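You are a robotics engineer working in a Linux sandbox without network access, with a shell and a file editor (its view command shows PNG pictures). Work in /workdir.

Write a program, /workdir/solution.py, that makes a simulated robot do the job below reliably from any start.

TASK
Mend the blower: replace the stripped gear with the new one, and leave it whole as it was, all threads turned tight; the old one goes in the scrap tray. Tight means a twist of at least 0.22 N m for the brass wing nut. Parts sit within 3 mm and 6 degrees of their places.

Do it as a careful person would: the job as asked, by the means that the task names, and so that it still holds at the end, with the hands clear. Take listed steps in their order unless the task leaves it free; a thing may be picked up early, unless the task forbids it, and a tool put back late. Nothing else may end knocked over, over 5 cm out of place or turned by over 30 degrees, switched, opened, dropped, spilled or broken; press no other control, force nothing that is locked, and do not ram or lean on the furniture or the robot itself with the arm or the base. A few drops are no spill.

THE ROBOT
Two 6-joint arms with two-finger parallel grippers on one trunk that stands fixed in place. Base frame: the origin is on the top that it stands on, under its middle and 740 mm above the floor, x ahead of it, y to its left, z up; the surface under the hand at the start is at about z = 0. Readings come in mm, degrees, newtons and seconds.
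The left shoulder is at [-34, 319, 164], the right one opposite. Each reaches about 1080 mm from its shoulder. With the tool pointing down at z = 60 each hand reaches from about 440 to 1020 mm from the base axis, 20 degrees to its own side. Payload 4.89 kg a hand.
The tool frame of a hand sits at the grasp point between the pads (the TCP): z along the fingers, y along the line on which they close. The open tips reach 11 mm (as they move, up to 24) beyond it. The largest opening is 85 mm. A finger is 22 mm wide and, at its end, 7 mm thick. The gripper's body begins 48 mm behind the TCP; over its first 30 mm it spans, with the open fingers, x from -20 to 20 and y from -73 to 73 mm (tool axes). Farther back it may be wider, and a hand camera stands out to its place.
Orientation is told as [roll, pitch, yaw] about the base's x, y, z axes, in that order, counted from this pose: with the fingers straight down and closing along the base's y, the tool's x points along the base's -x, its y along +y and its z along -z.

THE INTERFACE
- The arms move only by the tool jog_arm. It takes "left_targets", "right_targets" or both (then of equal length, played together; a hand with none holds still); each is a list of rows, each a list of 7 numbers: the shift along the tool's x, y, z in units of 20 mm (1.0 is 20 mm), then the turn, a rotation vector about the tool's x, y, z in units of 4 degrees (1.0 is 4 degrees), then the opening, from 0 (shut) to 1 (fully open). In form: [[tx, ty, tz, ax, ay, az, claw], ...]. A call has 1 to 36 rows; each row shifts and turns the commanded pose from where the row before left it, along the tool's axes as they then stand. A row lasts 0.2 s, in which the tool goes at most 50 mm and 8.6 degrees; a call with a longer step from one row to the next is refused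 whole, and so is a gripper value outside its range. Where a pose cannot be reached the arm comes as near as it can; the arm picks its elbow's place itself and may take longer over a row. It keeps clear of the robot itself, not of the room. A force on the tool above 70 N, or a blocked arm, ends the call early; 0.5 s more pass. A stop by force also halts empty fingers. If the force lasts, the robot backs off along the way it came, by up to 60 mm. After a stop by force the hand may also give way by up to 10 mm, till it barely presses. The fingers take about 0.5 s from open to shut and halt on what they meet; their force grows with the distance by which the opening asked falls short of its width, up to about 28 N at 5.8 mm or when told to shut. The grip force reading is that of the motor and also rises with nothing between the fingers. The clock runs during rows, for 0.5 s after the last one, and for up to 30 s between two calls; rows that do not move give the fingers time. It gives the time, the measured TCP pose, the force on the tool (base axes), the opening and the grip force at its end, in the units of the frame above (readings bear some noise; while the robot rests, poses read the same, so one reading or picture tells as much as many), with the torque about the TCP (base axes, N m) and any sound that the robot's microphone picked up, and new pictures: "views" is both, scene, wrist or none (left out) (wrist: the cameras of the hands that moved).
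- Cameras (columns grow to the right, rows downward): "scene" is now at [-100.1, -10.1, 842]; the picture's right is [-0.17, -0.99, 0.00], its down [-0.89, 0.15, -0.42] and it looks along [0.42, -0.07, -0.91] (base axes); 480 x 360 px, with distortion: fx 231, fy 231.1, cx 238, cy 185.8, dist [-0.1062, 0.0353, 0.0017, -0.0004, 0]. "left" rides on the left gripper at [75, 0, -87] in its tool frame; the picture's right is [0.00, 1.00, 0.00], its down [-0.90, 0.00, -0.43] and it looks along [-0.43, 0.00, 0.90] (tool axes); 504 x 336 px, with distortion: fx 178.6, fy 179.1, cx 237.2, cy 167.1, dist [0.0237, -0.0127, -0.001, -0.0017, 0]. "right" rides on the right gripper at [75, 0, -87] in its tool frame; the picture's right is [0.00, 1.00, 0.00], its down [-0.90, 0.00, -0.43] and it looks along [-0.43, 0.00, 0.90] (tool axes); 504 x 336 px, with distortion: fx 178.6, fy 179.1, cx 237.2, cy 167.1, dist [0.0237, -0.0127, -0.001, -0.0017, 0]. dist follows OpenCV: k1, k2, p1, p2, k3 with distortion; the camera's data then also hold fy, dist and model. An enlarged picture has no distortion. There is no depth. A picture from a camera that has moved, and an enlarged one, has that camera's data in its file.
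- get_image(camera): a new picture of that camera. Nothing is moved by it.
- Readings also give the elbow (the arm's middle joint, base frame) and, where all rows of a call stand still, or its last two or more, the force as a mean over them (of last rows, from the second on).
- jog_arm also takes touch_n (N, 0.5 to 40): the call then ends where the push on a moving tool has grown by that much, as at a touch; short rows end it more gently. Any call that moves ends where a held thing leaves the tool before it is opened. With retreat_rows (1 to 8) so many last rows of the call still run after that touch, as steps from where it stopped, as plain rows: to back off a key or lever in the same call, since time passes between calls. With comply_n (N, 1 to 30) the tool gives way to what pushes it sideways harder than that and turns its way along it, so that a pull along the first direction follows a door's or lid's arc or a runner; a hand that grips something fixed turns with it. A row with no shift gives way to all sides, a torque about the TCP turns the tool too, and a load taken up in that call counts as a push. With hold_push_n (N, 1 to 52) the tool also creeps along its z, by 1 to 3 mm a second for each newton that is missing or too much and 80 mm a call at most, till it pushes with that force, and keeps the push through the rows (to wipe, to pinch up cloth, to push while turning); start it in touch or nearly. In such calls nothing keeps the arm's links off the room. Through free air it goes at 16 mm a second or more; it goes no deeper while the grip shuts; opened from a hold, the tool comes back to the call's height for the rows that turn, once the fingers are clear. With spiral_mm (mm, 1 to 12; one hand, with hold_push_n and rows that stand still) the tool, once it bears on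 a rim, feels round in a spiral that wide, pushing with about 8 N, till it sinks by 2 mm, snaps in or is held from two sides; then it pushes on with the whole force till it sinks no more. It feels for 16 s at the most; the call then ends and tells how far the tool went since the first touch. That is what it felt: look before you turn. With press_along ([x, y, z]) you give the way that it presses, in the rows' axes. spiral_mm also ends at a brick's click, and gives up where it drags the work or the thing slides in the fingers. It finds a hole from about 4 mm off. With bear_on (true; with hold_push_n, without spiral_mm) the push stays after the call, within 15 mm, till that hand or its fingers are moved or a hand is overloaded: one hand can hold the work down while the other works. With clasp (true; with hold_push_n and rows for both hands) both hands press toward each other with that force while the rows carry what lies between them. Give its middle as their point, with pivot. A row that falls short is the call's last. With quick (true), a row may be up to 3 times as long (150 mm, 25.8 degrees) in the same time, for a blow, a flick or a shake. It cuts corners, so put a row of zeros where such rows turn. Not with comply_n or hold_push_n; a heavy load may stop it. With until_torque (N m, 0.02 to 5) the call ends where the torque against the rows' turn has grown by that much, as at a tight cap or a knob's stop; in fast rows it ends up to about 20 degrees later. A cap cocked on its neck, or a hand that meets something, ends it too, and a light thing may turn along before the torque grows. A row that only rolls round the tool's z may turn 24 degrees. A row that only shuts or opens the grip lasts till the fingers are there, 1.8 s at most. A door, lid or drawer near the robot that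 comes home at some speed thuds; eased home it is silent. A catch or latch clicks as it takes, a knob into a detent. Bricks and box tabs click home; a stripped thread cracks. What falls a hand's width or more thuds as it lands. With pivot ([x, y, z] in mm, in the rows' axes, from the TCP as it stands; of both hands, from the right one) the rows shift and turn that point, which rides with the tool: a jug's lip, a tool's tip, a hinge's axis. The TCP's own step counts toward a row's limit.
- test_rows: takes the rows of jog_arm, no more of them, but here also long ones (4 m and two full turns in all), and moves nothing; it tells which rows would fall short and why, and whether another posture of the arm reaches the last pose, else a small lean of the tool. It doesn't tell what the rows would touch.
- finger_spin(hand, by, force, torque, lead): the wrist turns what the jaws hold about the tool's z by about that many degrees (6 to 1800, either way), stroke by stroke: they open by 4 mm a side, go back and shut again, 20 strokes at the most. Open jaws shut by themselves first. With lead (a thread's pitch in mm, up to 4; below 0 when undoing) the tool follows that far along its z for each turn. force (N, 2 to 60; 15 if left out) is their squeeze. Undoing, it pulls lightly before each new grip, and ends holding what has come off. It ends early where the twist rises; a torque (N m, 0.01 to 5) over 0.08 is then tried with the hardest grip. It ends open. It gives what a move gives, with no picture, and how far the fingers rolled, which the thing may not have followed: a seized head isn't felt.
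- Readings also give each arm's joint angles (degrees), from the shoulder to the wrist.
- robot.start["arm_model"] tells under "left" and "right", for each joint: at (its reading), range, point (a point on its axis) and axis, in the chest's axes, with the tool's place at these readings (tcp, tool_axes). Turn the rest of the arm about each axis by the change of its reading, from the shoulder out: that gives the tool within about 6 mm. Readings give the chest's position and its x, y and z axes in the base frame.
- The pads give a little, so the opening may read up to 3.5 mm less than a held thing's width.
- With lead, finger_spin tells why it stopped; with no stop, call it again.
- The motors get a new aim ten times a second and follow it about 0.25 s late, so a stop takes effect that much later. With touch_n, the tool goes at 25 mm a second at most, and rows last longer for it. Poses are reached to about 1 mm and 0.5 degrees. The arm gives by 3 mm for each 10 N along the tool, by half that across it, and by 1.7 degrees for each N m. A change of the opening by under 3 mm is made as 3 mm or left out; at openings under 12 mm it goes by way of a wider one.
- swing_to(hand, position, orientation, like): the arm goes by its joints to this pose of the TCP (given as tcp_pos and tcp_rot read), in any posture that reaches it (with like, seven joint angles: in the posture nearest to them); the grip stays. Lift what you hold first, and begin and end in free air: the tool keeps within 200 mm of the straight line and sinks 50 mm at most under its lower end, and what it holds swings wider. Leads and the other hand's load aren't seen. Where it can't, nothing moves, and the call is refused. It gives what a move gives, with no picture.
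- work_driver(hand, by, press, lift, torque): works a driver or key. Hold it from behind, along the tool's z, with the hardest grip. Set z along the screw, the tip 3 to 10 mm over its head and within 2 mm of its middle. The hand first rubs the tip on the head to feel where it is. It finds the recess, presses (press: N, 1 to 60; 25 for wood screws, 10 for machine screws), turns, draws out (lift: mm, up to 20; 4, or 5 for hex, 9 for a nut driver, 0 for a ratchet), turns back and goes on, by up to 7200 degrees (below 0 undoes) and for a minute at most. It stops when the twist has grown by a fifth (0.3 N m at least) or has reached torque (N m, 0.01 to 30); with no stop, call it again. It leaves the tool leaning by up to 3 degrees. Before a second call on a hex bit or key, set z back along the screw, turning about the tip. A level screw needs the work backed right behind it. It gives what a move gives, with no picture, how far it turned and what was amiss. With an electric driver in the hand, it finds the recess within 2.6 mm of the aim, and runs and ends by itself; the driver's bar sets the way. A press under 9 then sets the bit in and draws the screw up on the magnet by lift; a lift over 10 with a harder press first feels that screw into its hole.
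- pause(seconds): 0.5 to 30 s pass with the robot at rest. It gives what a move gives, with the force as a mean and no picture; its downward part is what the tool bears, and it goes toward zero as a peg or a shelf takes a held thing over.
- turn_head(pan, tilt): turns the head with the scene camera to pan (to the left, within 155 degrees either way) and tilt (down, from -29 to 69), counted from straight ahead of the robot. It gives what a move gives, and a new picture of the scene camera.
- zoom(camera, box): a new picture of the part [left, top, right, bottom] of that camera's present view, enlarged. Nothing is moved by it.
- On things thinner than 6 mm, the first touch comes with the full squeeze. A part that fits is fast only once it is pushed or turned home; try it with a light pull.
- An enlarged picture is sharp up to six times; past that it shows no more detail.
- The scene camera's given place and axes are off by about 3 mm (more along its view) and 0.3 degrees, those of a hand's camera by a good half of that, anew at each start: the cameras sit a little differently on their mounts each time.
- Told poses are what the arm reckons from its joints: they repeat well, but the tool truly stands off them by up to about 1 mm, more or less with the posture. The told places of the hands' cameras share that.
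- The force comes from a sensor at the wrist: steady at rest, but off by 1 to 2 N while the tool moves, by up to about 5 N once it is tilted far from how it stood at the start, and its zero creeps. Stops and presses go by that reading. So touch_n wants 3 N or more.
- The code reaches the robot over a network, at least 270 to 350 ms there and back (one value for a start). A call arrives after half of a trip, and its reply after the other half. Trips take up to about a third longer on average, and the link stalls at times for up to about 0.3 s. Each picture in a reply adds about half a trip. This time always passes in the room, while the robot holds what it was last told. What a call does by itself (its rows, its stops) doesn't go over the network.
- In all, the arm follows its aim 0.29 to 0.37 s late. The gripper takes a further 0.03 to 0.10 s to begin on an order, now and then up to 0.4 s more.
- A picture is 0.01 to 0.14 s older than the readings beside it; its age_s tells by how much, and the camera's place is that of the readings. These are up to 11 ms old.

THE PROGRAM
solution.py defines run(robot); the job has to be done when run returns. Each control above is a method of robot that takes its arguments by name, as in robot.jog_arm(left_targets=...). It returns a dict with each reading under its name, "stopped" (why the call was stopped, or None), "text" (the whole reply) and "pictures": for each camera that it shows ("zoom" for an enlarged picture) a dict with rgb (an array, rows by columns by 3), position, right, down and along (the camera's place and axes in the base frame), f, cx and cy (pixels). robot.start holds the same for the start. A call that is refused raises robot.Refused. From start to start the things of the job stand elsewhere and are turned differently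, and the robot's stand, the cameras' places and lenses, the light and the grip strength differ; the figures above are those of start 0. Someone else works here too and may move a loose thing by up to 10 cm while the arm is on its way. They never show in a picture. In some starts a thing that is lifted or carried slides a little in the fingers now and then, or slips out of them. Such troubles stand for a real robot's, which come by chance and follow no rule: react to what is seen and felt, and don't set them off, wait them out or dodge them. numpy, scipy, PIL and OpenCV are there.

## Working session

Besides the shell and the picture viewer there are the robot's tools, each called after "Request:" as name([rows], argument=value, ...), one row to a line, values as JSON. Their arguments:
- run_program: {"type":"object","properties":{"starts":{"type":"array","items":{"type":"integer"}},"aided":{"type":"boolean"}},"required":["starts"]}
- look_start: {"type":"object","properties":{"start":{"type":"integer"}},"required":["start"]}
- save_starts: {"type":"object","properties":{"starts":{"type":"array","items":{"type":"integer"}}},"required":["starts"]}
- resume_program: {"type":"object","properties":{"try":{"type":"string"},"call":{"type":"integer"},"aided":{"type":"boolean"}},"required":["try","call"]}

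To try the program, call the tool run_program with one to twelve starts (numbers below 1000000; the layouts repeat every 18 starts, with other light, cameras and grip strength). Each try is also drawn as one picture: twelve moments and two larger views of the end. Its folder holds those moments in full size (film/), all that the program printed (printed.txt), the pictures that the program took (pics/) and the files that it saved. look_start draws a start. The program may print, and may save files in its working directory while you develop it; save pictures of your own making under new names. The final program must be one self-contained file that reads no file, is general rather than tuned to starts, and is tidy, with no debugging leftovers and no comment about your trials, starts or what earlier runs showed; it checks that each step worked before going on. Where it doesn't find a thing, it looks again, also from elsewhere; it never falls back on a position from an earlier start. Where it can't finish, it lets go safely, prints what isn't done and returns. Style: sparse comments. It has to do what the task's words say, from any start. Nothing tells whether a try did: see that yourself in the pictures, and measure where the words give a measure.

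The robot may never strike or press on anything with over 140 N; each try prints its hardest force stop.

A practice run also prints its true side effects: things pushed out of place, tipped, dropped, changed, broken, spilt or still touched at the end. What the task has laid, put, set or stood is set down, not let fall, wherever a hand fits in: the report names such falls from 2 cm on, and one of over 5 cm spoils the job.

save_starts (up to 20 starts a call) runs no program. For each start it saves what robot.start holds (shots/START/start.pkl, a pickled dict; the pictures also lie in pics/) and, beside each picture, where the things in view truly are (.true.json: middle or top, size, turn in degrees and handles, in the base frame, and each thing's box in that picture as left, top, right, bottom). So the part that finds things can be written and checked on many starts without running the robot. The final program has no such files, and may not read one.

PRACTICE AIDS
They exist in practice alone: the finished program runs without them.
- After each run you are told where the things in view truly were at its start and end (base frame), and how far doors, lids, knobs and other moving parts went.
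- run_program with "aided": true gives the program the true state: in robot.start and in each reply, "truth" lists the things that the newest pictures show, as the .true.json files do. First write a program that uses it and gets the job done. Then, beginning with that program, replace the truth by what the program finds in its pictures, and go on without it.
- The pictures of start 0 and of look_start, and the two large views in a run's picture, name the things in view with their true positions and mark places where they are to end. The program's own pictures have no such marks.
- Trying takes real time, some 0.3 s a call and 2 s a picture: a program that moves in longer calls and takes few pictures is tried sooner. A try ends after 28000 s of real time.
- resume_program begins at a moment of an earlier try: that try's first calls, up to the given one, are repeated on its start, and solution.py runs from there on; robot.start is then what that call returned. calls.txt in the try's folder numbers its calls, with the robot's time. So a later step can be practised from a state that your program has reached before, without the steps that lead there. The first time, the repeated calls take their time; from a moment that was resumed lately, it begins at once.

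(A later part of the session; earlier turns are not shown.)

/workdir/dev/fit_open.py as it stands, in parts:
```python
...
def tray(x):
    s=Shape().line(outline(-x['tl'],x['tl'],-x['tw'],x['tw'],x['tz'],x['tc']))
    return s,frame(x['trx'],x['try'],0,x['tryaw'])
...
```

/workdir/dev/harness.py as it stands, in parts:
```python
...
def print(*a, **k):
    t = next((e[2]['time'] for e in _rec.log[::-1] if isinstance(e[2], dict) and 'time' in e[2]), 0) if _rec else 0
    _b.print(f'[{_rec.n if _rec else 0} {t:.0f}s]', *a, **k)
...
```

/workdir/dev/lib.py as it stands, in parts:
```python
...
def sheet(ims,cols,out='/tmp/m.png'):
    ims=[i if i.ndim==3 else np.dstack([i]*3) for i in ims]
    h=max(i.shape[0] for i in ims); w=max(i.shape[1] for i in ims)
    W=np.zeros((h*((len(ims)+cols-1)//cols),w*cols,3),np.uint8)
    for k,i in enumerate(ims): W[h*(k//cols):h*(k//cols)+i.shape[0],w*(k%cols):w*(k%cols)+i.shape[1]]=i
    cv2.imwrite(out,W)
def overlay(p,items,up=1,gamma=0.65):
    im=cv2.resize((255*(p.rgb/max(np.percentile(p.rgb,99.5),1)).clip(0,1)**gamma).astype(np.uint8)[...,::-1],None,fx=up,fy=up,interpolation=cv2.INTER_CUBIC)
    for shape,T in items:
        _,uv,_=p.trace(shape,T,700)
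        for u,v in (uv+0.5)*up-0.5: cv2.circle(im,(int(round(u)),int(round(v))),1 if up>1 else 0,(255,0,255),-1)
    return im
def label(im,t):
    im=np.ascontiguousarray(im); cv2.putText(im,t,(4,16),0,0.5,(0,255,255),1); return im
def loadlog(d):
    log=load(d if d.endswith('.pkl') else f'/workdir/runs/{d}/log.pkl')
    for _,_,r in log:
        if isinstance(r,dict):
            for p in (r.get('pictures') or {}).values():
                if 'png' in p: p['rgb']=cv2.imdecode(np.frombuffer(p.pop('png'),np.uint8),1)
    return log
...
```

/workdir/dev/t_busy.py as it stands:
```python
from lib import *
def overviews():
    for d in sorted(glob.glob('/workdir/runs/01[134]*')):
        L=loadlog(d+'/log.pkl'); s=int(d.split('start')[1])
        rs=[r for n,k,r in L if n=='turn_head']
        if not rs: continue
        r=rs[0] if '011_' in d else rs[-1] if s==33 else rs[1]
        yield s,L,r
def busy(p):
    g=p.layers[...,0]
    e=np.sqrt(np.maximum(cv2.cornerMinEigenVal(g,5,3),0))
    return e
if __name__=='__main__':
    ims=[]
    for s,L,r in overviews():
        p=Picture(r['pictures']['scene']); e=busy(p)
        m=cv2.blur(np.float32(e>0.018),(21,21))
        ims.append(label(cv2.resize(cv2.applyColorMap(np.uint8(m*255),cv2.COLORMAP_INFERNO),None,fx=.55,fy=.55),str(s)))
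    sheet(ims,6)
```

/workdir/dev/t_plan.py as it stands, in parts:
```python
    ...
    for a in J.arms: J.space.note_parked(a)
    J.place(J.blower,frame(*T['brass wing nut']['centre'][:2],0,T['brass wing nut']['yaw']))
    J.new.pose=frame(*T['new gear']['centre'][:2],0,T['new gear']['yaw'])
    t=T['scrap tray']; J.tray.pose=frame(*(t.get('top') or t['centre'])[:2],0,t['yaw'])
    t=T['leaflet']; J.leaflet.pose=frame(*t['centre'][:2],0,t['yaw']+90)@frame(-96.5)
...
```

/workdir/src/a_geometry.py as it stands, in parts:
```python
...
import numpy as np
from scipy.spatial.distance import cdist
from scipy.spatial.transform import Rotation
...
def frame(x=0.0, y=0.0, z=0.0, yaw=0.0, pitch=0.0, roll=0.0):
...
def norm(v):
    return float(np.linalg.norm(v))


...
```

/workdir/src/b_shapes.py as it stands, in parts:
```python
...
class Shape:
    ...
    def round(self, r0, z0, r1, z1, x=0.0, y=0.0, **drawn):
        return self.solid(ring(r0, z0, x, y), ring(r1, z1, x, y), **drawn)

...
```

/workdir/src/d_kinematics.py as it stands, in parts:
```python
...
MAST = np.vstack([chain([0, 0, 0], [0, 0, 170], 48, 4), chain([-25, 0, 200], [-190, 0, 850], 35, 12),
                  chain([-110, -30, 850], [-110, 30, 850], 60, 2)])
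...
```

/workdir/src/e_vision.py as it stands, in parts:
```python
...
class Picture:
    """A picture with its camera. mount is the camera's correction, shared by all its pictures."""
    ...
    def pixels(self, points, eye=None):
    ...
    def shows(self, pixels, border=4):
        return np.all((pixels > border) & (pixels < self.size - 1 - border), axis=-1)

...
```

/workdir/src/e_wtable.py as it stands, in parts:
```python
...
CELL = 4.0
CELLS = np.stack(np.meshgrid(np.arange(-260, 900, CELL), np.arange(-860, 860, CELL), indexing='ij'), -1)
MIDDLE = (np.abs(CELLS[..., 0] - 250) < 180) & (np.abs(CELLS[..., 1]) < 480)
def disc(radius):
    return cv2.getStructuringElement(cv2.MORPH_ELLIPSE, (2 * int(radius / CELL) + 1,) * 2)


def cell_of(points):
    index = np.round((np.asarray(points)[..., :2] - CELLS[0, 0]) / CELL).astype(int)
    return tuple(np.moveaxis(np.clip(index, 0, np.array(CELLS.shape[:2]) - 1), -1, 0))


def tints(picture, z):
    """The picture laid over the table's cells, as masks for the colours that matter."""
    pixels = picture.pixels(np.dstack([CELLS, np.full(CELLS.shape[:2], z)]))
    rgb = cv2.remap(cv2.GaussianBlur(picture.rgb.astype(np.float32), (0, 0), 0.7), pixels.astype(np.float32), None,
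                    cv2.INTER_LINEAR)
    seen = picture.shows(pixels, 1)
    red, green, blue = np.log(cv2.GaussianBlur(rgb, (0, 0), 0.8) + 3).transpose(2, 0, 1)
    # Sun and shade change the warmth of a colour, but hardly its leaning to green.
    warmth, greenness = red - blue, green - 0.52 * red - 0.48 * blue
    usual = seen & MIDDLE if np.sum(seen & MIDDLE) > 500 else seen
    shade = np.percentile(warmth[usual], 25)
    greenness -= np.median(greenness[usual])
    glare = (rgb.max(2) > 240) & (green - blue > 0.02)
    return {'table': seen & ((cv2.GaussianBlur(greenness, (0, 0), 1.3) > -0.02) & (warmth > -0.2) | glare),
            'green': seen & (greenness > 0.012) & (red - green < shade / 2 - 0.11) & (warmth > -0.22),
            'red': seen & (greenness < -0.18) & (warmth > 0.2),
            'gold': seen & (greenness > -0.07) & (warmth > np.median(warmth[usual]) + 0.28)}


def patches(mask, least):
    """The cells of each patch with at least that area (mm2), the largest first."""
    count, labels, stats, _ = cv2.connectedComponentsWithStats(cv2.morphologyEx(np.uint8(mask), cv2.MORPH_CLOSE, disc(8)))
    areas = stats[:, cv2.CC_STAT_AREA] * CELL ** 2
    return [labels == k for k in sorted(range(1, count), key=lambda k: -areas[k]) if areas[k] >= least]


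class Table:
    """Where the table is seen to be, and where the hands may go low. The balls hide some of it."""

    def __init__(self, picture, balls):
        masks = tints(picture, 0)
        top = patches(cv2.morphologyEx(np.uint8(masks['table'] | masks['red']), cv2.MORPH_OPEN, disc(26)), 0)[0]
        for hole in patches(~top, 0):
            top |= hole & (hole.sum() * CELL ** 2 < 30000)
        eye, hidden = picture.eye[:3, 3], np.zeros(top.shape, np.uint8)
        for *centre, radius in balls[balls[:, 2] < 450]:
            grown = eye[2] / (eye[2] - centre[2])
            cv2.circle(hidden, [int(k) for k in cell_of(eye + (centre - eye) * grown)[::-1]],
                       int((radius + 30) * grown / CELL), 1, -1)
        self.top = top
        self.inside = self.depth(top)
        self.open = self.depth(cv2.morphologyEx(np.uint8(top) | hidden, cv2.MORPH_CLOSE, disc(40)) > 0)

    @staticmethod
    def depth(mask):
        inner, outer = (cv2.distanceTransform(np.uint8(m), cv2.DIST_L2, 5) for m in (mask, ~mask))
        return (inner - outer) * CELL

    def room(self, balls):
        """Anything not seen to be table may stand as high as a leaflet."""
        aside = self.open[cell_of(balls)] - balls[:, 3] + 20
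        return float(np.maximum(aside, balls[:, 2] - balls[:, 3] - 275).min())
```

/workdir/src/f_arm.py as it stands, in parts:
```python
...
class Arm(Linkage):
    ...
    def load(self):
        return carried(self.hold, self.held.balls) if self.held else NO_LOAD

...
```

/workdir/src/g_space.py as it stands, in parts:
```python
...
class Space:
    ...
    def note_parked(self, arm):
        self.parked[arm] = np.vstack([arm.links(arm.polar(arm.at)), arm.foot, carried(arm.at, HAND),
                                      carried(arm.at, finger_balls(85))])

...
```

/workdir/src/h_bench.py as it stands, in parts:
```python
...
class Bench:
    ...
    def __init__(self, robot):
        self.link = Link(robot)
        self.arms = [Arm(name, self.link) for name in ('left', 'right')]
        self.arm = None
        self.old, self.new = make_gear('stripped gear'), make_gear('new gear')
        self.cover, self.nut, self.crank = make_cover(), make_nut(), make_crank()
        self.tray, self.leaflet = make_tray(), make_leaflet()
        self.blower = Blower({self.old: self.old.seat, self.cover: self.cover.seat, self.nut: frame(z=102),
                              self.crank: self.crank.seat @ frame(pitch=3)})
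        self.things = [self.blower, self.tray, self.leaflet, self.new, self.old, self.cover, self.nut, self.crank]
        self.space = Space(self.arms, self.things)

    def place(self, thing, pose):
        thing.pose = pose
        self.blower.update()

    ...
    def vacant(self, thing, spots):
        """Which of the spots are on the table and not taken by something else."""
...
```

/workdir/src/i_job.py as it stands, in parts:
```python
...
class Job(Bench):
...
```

View /workdir/runs/013_start12/film.png

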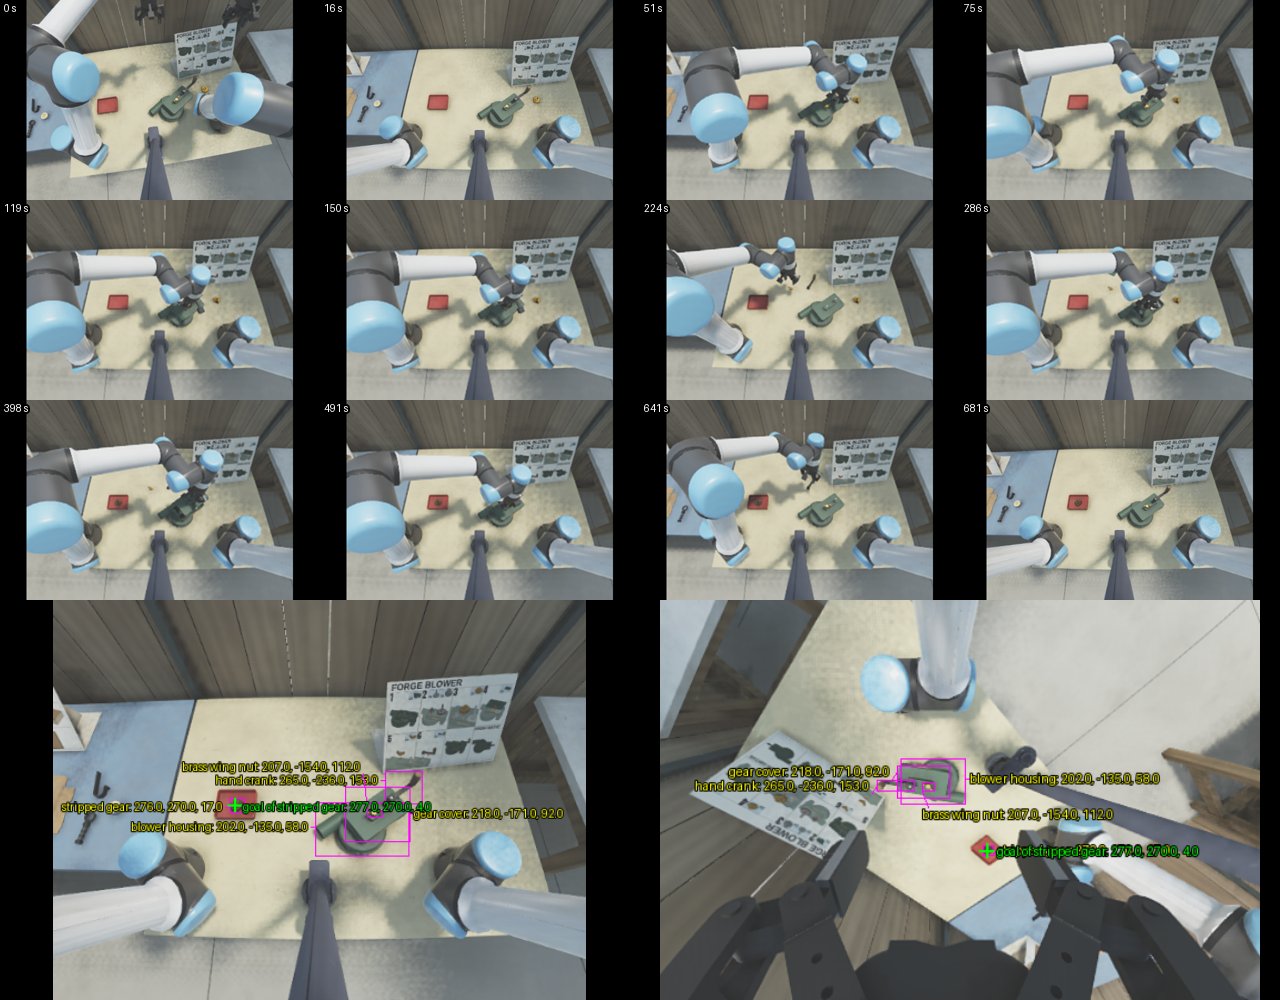

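```bash
cd /workdir/dev && python - <<'E'
from lib import *
L=loadlog('013_start12')
t=0
for i,(n,k,r) in enumerate(L):
    if not isinstance(r,dict) or 'time' not in r: continue
    dt=r['time']-t; t=r['time']
    if 21<=i<=60 or 160<=i<=170 or 284<=i<=289:
        rows=k.get('left_targets') or k.get('right_targets') or []
        tot=(np.sum(rows,0)[:6]*[20,20,20,4,4,4]).round(2) if rows else ''
        print(i,n,len(rows),tot,{a:b for a,b in k.items() if 'targets' not in a and a not in('box','camera')},round(dt,1),r.get('left_tcp_pos'),r.get('left_tcp_rot'),(r.get('stopped') or '')[:60])
print(L[167][2]['text'])
print(L[288][2]['text'])
E
```

```text
22 jog_arm 12 [-7.92 -6.72 -8.46 -1.72  1.32 92.47] {} 5.0 [240.0, -202.0, 235.6] [0.0, 2.6, -55.1] 
24 jog_arm 5 [-2.88  0.18 59.03  0.    0.38 -0.16] {} 2.9 [240.2, -202.3, 176.7] [0.3, 3.0, -55.0] 
25 jog_arm 1 [ 0.55  0.2   0.23  0.3  -0.02 -0.06] {} 1.1 [240.5, -201.4, 176.8] [-0.1, 3.3, -55.0] 
26 jog_arm 1 [-0.03 -0.56  0.3  -0.1  -0.32 -0.06] {} 1.1 [239.4, -201.3, 175.8] [-0.4, 2.9, -54.5] 
27 jog_arm 2 [-0.69  0.27 -0.74 -0.43  0.08  0.44] {} 1.3 [240.3, -202.1, 176.8] [0.2, 3.0, -55.0] 
28 jog_arm 9 [-1.31 -0.09 24.97  0.    0.    0.  ] {'touch_n': 6} 2.8 [240.0, -201.6, 151.8] [0.2, 3.0, -55.0] 
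29 jog_arm 1 [0. 0. 0. 0. 0. 0.] {} 1.9 [239.9, -201.5, 151.9] [0.2, 3.0, -55.0] 
30 jog_arm 5 [  1.05   0.07 -19.97   0.     0.     0.  ] {'touch_n': 15} 1.9 [239.8, -201.5, 171.6] [0.2, 3.1, -55.0] 
31 jog_arm 5 [  3.52   0.23 -64.9    0.     0.     0.  ] {} 1.9 [239.7, -201.4, 236.9] [0.2, 3.1, -55.0] 
34 jog_arm 9 [-15.5  203.87 123.17   1.99   2.44 -24.99] {} 3.7 [385.8, -60.5, 113.2] [-0.1, 5.1, -30.3] 
36 jog_arm 5 [-6.25  0.48 70.52 -0.18  0.99 -0.28] {} 2.5 [386.2, -59.6, 42.3] [0.2, 6.2, -29.8] 
37 jog_arm 9 [-1.93 -0.06 17.79  0.    0.    0.  ] {'touch_n': 4} 2.8 [386.3, -60.1, 28.5] [0.2, 6.1, -29.8] stopped in row 9 (left hand): the force on the tool changed 
38 jog_arm 1 [0. 0. 0. 0. 0. 0.] {} 1.4 [386.3, -60.1, 28.5] [0.2, 6.1, -29.8] 
39 jog_arm 6 [  9.03   0.3  -84.52   0.     0.     0.  ] {} 2.1 [385.8, -60.4, 113.5] [0.2, 6.1, -29.8] 
41 jog_arm 15 [ -60.67 -170.95  -95.96   -4.77   -3.33  115.09] {} 4.4 [206.8, -153.7, 213.6] [-0.2, 0.0, -145.0] 
44 jog_arm 5 [-0.    0.1  59.24 -0.15 -0.08 -0.23] {} 3.9 [207.1, -153.8, 155.0] [-0.2, 0.0, -144.8] 
45 jog_arm 1 [-0.28 -0.19  0.64 -0.15 -0.08 -0.03] {} 1.2 [206.0, -153.6, 153.8] [0.2, -0.3, -144.8] 
46 jog_arm 1 [ 0.5   0.6  -0.56  0.25  0.22 -0.03] {} 1.2 [207.1, -154.8, 154.6] [-0.2, 0.0, -144.8] 
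47 jog_arm 2 [ 0.3  -1.01  0.24 -0.15 -0.08 -0.03] {} 1.3 [207.0, -153.7, 154.8] [-0.2, 0.0, -144.8] 
48 jog_arm 9 [ 0.    0.09 25.    0.    0.    0.  ] {'touch_n': 6} 2.7 [207.1, -153.1, 128.9] [-0.2, 0.0, -144.8] 
49 jog_arm 1 [-0.68  0.37 -0.47 -0.15 -0.08 -0.03] {} 1.2 [206.1, -154.2, 129.9] [0.2, -0.3, -144.8] 
50 jog_arm 1 [ 0.77  0.05  0.53  0.25  0.22 -0.03] {} 1.2 [207.3, -153.8, 128.9] [0.1, 0.4, -144.3] 
51 jog_arm 1 [-0.43 -0.31 -0.47  0.14 -0.48  0.47] {} 1.2 [207.1, -153.8, 129.8] [-0.3, -0.2, -145.0] 
52 jog_arm 1 [0. 0. 0. 0. 0. 0.] {} 1.9 [206.8, -153.4, 129.7] [-0.3, -0.2, -145.0] 
53 jog_arm 32 [   0.      0.     -0.6     0.      0.   -172.54] {} 7.4 [205.8, -153.7, 130.2] [0.0, 0.4, 27.7] 
54 jog_arm 12 [  0.   0.   0.   0.   0. 180.] {} 4.4 [206.7, -153.4, 130.4] [-0.3, -0.4, -152.6] 
55 jog_arm 12 [   0.      0.     -0.63    0.      0.   -180.2 ] {} 3.4 [206.1, -153.6, 131.0] [0.0, 0.4, 28.0] 
56 jog_arm 12 [  0.   0.   0.   0.   0. 180.] {} 4.5 [206.7, -153.5, 131.0] [-0.3, -0.2, -152.3] 
57 jog_arm 11 [   0.      0.     -0.62    0.      0.   -179.82] {} 3.1 [205.8, -153.9, 131.7] [0.0, 0.5, 27.8] 
58 jog_arm 12 [  0.   0.   0.   0.   0. 180.] {} 3.8 [206.8, -153.2, 131.3] [-0.3, -0.3, -152.6] 
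59 jog_arm 12 [   0.      0.     -0.63    0.      0.   -180.18] {} 3.4 [205.9, -154.0, 132.2] [0.0, 0.3, 27.9] 
60 jog_arm 12 [  0.   0.   0.   0.   0. 180.] {} 4.5 [206.8, -153.5, 131.9] [-0.3, -0.5, -152.4] 
160 jog_arm 16 [237.68  33.44 -53.3    0.2    0.52  -9.11] {} 5.2 [205.8, -154.5, 177.5] [0.2, 0.5, -54.9] 
163 jog_arm 2 [-0.05  0.61 18.66 -0.11 -0.13  0.16] {} 3.1 [205.9, -154.6, 159.2] [0.2, 0.5, -54.9] 
164 jog_arm 1 [ 0.24  0.66  0.36 -0.11 -0.13  0.16] {} 1.1 [206.8, -153.5, 158.6] [0.2, 0.5, -55.4] 
165 jog_arm 1 [-0.14 -0.7  -0.25 -0.1  -0.13 -0.34] {} 1.2 [205.6, -154.3, 158.2] [0.6, 0.3, -54.9] 
166 jog_arm 1 [-0.17  0.74 -0.64  0.29  0.07  0.16] {} 1.1 [206.8, -154.1, 159.0] [-0.2, 0.1, -55.4] 
167 jog_arm 36 [-0.12  0.25 71.15  0.    0.    0.  ] {'touch_n': 4} 8.1 [206.7, -153.8, 91.9] [-0.1, 0.1, -55.4] stopped in row 36 (left hand): the force on the tool changed
168 jog_arm 1 [0. 0. 0. 0. 0. 0.] {} 1.5 [206.7, -153.9, 92.1] [-0.1, 0.1, -55.4] 
169 jog_arm 6 [  0.15  -0.15 -85.     0.     0.     0.  ] {} 2.1 [206.6, -153.7, 177.2] [-0.1, 0.1, -55.4] 
284 jog_arm 12 [   0.    0.    0.    0.    0. -180.] {} 5.1 [206.7, -153.4, 129.5] [0.1, 0.1, 27.2] 
285 jog_arm 36 [  0.     0.     0.62   0.     0.   174.73] {'until_torque': 0.12} 8.1 [206.3, -153.8, 128.7] [-0.2, 0.0, -147.6] 
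286 jog_arm 3 [0.   0.   0.   0.   0.   4.99] {'until_torque': 0.12} 2.0 [206.3, -153.8, 128.7] [-0.2, -0.1, -152.4] 
287 jog_arm 12 [   0.    0.    0.    0.    0. -180.] {} 5.0 [206.7, -153.5, 128.7] [0.3, 0.1, 27.6] 
288 jog_arm 36 [  0.     0.     0.63   0.     0.   170.39] {'until_torque': 0.12} 1.4 [206.8, -153.5, 128.7] [0.3, 0.2, 26.2] stopped in row 3 (left hand): the torque grew by the amount 
289 jog_arm 4 [0.  0.  0.  0.  0.  1.5] {} 1.8 [206.8, -153.5, 128.7] [0.3, 0.2, 25.0] 
time: 348.8
left_tcp_pos: [206.7, -153.8, 91.9]
left_tcp_rot: [-0.1, 0.1, -55.4]
left_ft_force: [0.4, -0.2, -1.9]
left_moment: [0.03, 0.07, 0.01]
left_finger_gap: 24.2
left_gripper_force: 27.8
left_joint angles: [62.5, 21.6, 0.0, 103.4, 124.9, 89.9, 7.1]
left_elbow: [126.2, 278.0, 559.2]
right_tcp_pos: [35.3, -255.3, 684.3]
right_tcp_rot: [0.0, 0.2, 45.0]
right_ft_force: [0.7, 0.3, -0.5]
right_moment: [-0.05, 0.09, 0.0]
right_finger_gap: 85.0
right_gripper_force: 0.1
right_joint angles: [44.9, -20.2, 0.0, 42.0, 21.7, 90.0, -0.1]
right_elbow: [-49.0, -518.0, 563.0]
left joints allow a turn about the tool's z of: [180.0, -160.0]
chest position: [0.0, 0.0, 163.9]
chest axes: [[1.0, 0.0, 0.0], [0.0, 1.0, 0.0], [0.0, 0.0, 1.0]]
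head pan, tilt: [0.1, 66.0]
stopped in row 36 (left hand): the force on the tool changed by as much as was asked; the commanded pose now lies on the row's line, as far along as the tool got
time: 609.1
left_tcp_pos: [206.8, -153.5, 128.7]
left_tcp_rot: [0.3, 0.2, 26.2]
left_ft_force: [-0.1, 0.6, 0.2]
left_moment: [0.01, 0.02, -0.13]
left_finger_gap: 41.7
left_gripper_force: 28.1
left_joint angles: [62.5, 18.9, 0.0, 100.9, 119.5, 89.8, 88.7]
left_elbow: [117.1, 294.9, 566.1]
right_tcp_pos: [35.3, -255.3, 684.3]
right_tcp_rot: [0.0, 0.2, 45.0]
right_ft_force: [1.0, 0.7, -0.1]
right_moment: [-0.11, 0.14, 0.0]
right_finger_gap: 85.0
right_gripper_force: 0.0
right_joint angles: [44.9, -20.2, 0.0, 42.0, 21.7, 90.0, -0.1]
right_elbow: [-48.9, -517.7, 563.0]
left joints allow a turn about the tool's z of: [260.0, -80.0]
chest position: [0.0, 0.0, 163.9]
chest axes: [[1.0, 0.0, 0.0], [0.0, 1.0, 0.0], [0.0, 0.0, 1.0]]
head pan, tilt: [0.1, 66.0]
stopped in row 3 (left hand): the torque grew by the amount asked; the commanded pose is now the measured one
```

```bash
cd /workdir/dev && python - <<'E'
from lib import *
L=loadlog('013_start12')
ims=[]
for i in (200,201,209,161,162,228,229,324,325):
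    p=Picture(L[i][2]['pictures']['zoom']); ims.append(label(overlay(p,[]),str(i)))
sheet(ims,3); print(ims[0].shape)
im=cv2.imread('/tmp/m.png'); cv2.imwrite('/tmp/m.png',cv2.resize(im,None,fx=1300/im.shape[1],fy=1300/im.shape[1],interpolation=cv2.INTER_AREA))
E
```

```text
(332, 504, 3)
```

View /tmp/m.png

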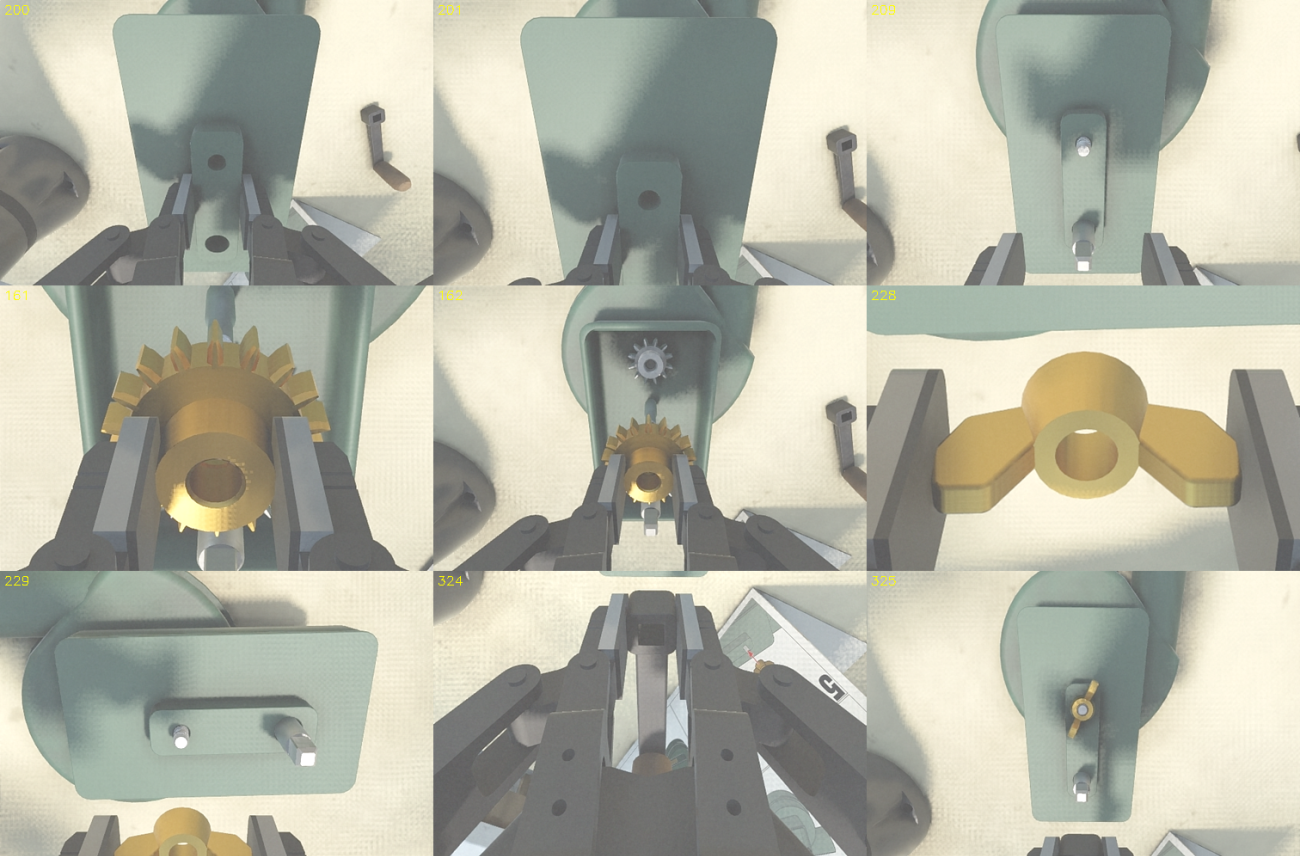

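```bash
cd /workdir && python - <<'E'
import re
s=open('src/e_wtable.py').read()
i=s.index('class Table:')
s=s[:i]+'''class Table:
    """How far inside the table's edges each cell lies, and how far from anything that isn't bare table."""

    def __init__(self, picture, balls):
        masks = tints(picture, 0)
        top = patches(cv2.morphologyEx(np.uint8(masks['table'] | masks['red']), cv2.MORPH_OPEN, disc(26)), 0)[0]
        for hole in patches(~top, 0):
            top |= hole & (hole.sum() * CELL ** 2 < 30000)
        eye, hidden = picture.eye[:3, 3], np.uint8(~masks['seen'])
        for *centre, radius in balls[balls[:, 2] < 450]:
            grown = eye[2] / (eye[2] - centre[2])
            cv2.circle(hidden, [int(k) for k in cell_of(eye + (centre - eye) * grown)[::-1]],
                       int(radius * grown / CELL), 1, -1)
        votes = np.where(top, 1, np.where(hidden, -0.02, -0.3))[::3, ::3]
        middle, size, turn = cv2.minAreaRect(np.float32(CELLS[top]))
        box = np.r_[middle, np.divide(size, 2), 10 * turn]
        for soft in (60, 15):
            box = minimize(lambda b: -np.sum(votes * np.tanh(self.depth(CELLS[::3, ::3], b) / soft)), box).x
        self.box = box  #dbg
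        self.within = self.depth(CELLS, box)
        self.bare = np.minimum(self.within, cv2.distanceTransform(np.uint8(top), cv2.DIST_L2, 5) * CELL)

    @staticmethod
    def depth(cells, box):
        """How far inside the box (middle, half sizes, turn in tenths of a degree) the cells lie."""
        return np.min(box[2:4] - np.abs((cells - box[:2]) @ frame(yaw=box[4] / 10)[:2, :2]), axis=-1)

    def room(self, balls):
        """Beyond the table's edges, things may stand as high as the leaflet."""
        aside = self.within[cell_of(balls)] - balls[:, 3] + 20
        return float(np.maximum(aside, balls[:, 2] - balls[:, 3] - 275).min())
'''
s=s.replace("    return {'table': seen &","    return {'seen': seen,\n            'table': seen &")
open('src/e_wtable.py','w').write(s)
s=open('src/a_geometry.py').read()
s=s.replace("from scipy.spatial.distance","from scipy.optimize import minimize\nfrom scipy.spatial.distance")
open('src/a_geometry.py','w').write(s)
E
cd dev && cat > t_tab.py <<'E'
from t_busy import *
ims=[]
for s,L,r in overviews():
    class R:
        Refused=Exception
        start=L[0][2]
    J=Job(R); J.link.readings=r
    for a in J.arms: J.space.note_parked(a)
    p=Picture(r['pictures']['scene']); t0=time.time()
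    t=Table(p,np.vstack([*J.space.parked.values(),MAST]))
    print(s,t.box.round(),round(time.time()-t0,1))
    im=np.ascontiguousarray(p.rgb[...,::-1])
    for m,col in ((t.within>0,(255,0,255)),(t.bare>30,(0,160,0))):
      for c in cv2.findContours(np.uint8(m),cv2.RETR_LIST,cv2.CHAIN_APPROX_NONE)[0]:
        P=CELLS[c[:,0,1],c[:,0,0]]; uv=p.pixels(np.c_[P,np.zeros(len(P))])
        cv2.polylines(im,[np.int32(uv)],True,col,2)
    ims.append(label(cv2.resize(im[40:340],None,fx=.66,fy=.66,interpolation=cv2.INTER_AREA),str(s)))
sheet(ims,5)
E
python t_tab.py
```

```text
54 [364. -46. 604. 447. 897.] 0.4
55 [166.  11. 444. 613. 442.] 0.3
57 [265. -26. 594. 445. 899.] 0.4
60 [355.  53. 598. 447. 906.] 0.7
61 [ 230. -102.  612.  453.  899.] 0.4
63 [317. -94. 447. 609.  -8.] 0.7
64 [223. -98. 450. 608.  -1.] 0.5
67 [318.  44. 602. 443. 893.] 0.5
70 [361. -42. 612. 455. 897.] 0.3
71 [ 84.  86. 446. 623. 443.] 0.4
12 [ 320. -113.  626.  457.  890.] 0.8
8 [318. 109. 441. 607. -17.] 0.5
1 [157.  15. 448. 613. 449.] 0.4
10 [ 215. -102.  611.  446.  889.] 0.6
106 [361. -42. 445. 610. -25.] 0.4
11 [235. -62. 447. 612. 442.] 0.3
14 [322.  -5. 586. 437. 884.] 0.6
17 [ 80.  85. 445. 611. 454.] 0.3
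27 [ 317. -105.  448.  618.   -9.] 0.5
3 [271. -10. 448. 569.  -4.] 0.5
33 [372.  45. 610. 463. 911.] 0.3
34 [357.  -3. 445. 649. -18.] 0.3
65 [ 279. -112.  444.  534.  446.] 0.3
7 [ 20. -91. 606. 635. 885.] 0.6
```

View /tmp/m.png

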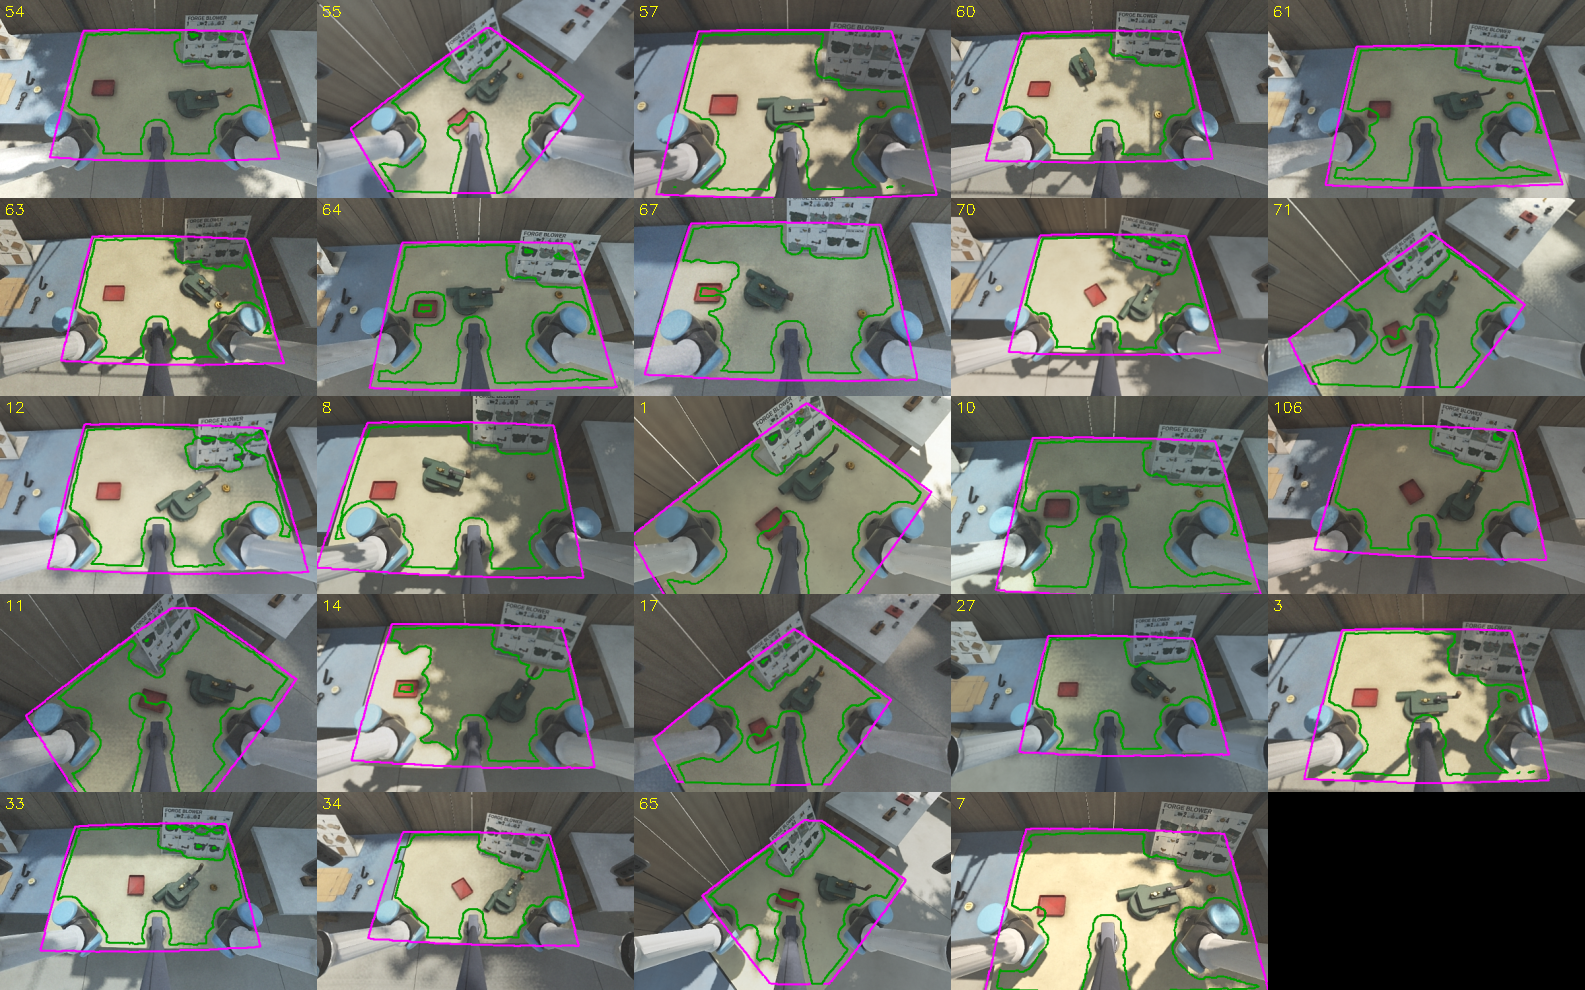

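```bash
cd /workdir/dev && cat > t_gold.py <<'E'
from t_busy import *
LAY=load('lay.pkl')
def masks(picture,z):
    pixels = picture.pixels(np.dstack([CELLS, np.full(CELLS.shape[:2], z)]))
    rgb = cv2.remap(cv2.GaussianBlur(picture.rgb.astype(np.float32), (0, 0), 0.7), pixels.astype(np.float32), None, cv2.INTER_LINEAR)
    seen = picture.shows(pixels, 1)
    red, green, blue = np.log(cv2.GaussianBlur(rgb, (0, 0), 0.8) + 3).transpose(2, 0, 1)
    warmth, greenness = red - blue, green - 0.52 * red - 0.48 * blue
    usual = seen & MIDDLE if np.sum(seen & MIDDLE) > 500 else seen
    greenness -= np.median(greenness[usual])
    loc=lambda a: a-cv2.GaussianBlur(a,(0,0),10)
    return seen & (greenness>-0.07) & (loc(warmth)>0.12)&(loc(blue)<-0.08)&(warmth>np.percentile(warmth[usual],25)+0.1), loc(warmth),loc(blue),greenness
ims=[]
for s,L,r in overviews():
    p=Picture(r['pictures']['scene']); T=LAY[s%18]
    class R:
        Refused=Exception
        start=L[0][2]
    J=Job(R); J.link.readings=r
    for a in J.arms: J.space.note_parked(a)
    t=Table(p,np.vstack([*J.space.parked.values(),MAST]))
    g=np.array(T['new gear']['centre'][:2])
    J.place(J.blower,frame(*T['brass wing nut']['centre'][:2],0,T['brass wing nut']['yaw']))
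    tt=T['scrap tray']; J.tray.pose=frame(*(tt.get('top') or tt['centre'])[:2],0,tt['yaw'])
    v=J.vacant(J.new,CELLS)&(t.within>10)
    m,w,b,gr=masks(p,12); near=np.linalg.norm(CELLS-g,axis=2)<20
    o=[]
    for mm in (tints(p,12)['gold'],m):
        o.append([(int(q.sum()*16),round(norm(CELLS[q].mean(0)-g))) for q in patches(mm&v,100)[:5]])
    print(s,round(w[near].max(),2),round(b[near].min(),2),round(gr[near].mean(),2),o)
E
python t_gold.py
```

```text
54 0.51 -0.53 -0.04 [[(576, 14)], [(1008, 12), (672, 500)]]
55 0.62 -0.72 0.04 [[(1248, 6)], [(1920, 6), (544, 1001), (256, 463)]]
57 0.42 -0.46 -0.01 [[(160, 16)], [(1376, 11), (832, 918), (560, 356), (224, 286), (112, 996)]]
60 0.61 -0.5 0.08 [[(1648, 12)], [(1520, 14), (576, 733), (336, 627), (144, 473)]]
61 0.55 -0.65 -0.0 [[(1264, 9)], [(1744, 10), (464, 409)]]
63 0.57 -0.74 0.1 [[(1648, 3)], [(1552, 3)]]
64 0.58 -0.86 0.04 [[(1520, 4)], [(1936, 3), (832, 346), (208, 342)]]
67 0.61 -0.78 0.07 [[(1392, 3)], [(1760, 3), (480, 356)]]
70 0.52 -0.43 -0.0 [[(640, 15)], [(1184, 15), (688, 385), (640, 828), (352, 53)]]
71 0.43 -0.58 0.01 [[(752, 1)], [(1392, 2), (576, 388), (160, 1013)]]
12 0.71 -0.79 0.13 [[(1648, 2)], [(1936, 2), (544, 444), (416, 98)]]
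8 0.46 -0.51 0.0 [[(608, 10)], [(1584, 7), (400, 796), (352, 363), (304, 337)]]
1 0.48 -0.72 0.04 [[(1248, 4)], [(1696, 5), (656, 468)]]
10 0.38 -0.57 0.01 [[(992, 2)], [(1712, 1), (608, 344), (112, 988)]]
106 0.49 -0.53 -0.01 [[(576, 8)], [(1136, 7), (816, 396)]]
11 0.29 -0.35 -0.02 [[], [(464, 606), (384, 19)]]
14 0.05 -0.29 0.0 [[], [(784, 460), (656, 762)]]
17 0.41 -0.58 0.01 [[(656, 3)], [(1280, 4), (464, 385)]]
27 0.44 -0.53 0.01 [[(1056, 6)], [(1728, 6), (288, 824)]]
3 0.39 -0.46 -0.02 [[], [(1376, 4), (784, 907), (464, 365), (304, 274), (272, 838)]]
33 0.45 -0.72 0.03 [[(656, 10)], [(1584, 9), (784, 509), (112, 815)]]
34 0.48 -0.56 0.02 [[(528, 10)], [(1024, 10), (704, 387), (160, 59)]]
65 0.35 -0.43 -0.0 [[], [(464, 599), (256, 10)]]
7 0.44 -0.51 -0.03 [[(336, 11)], [(1472, 4), (304, 326), (128, 342), (112, 113)]]
```

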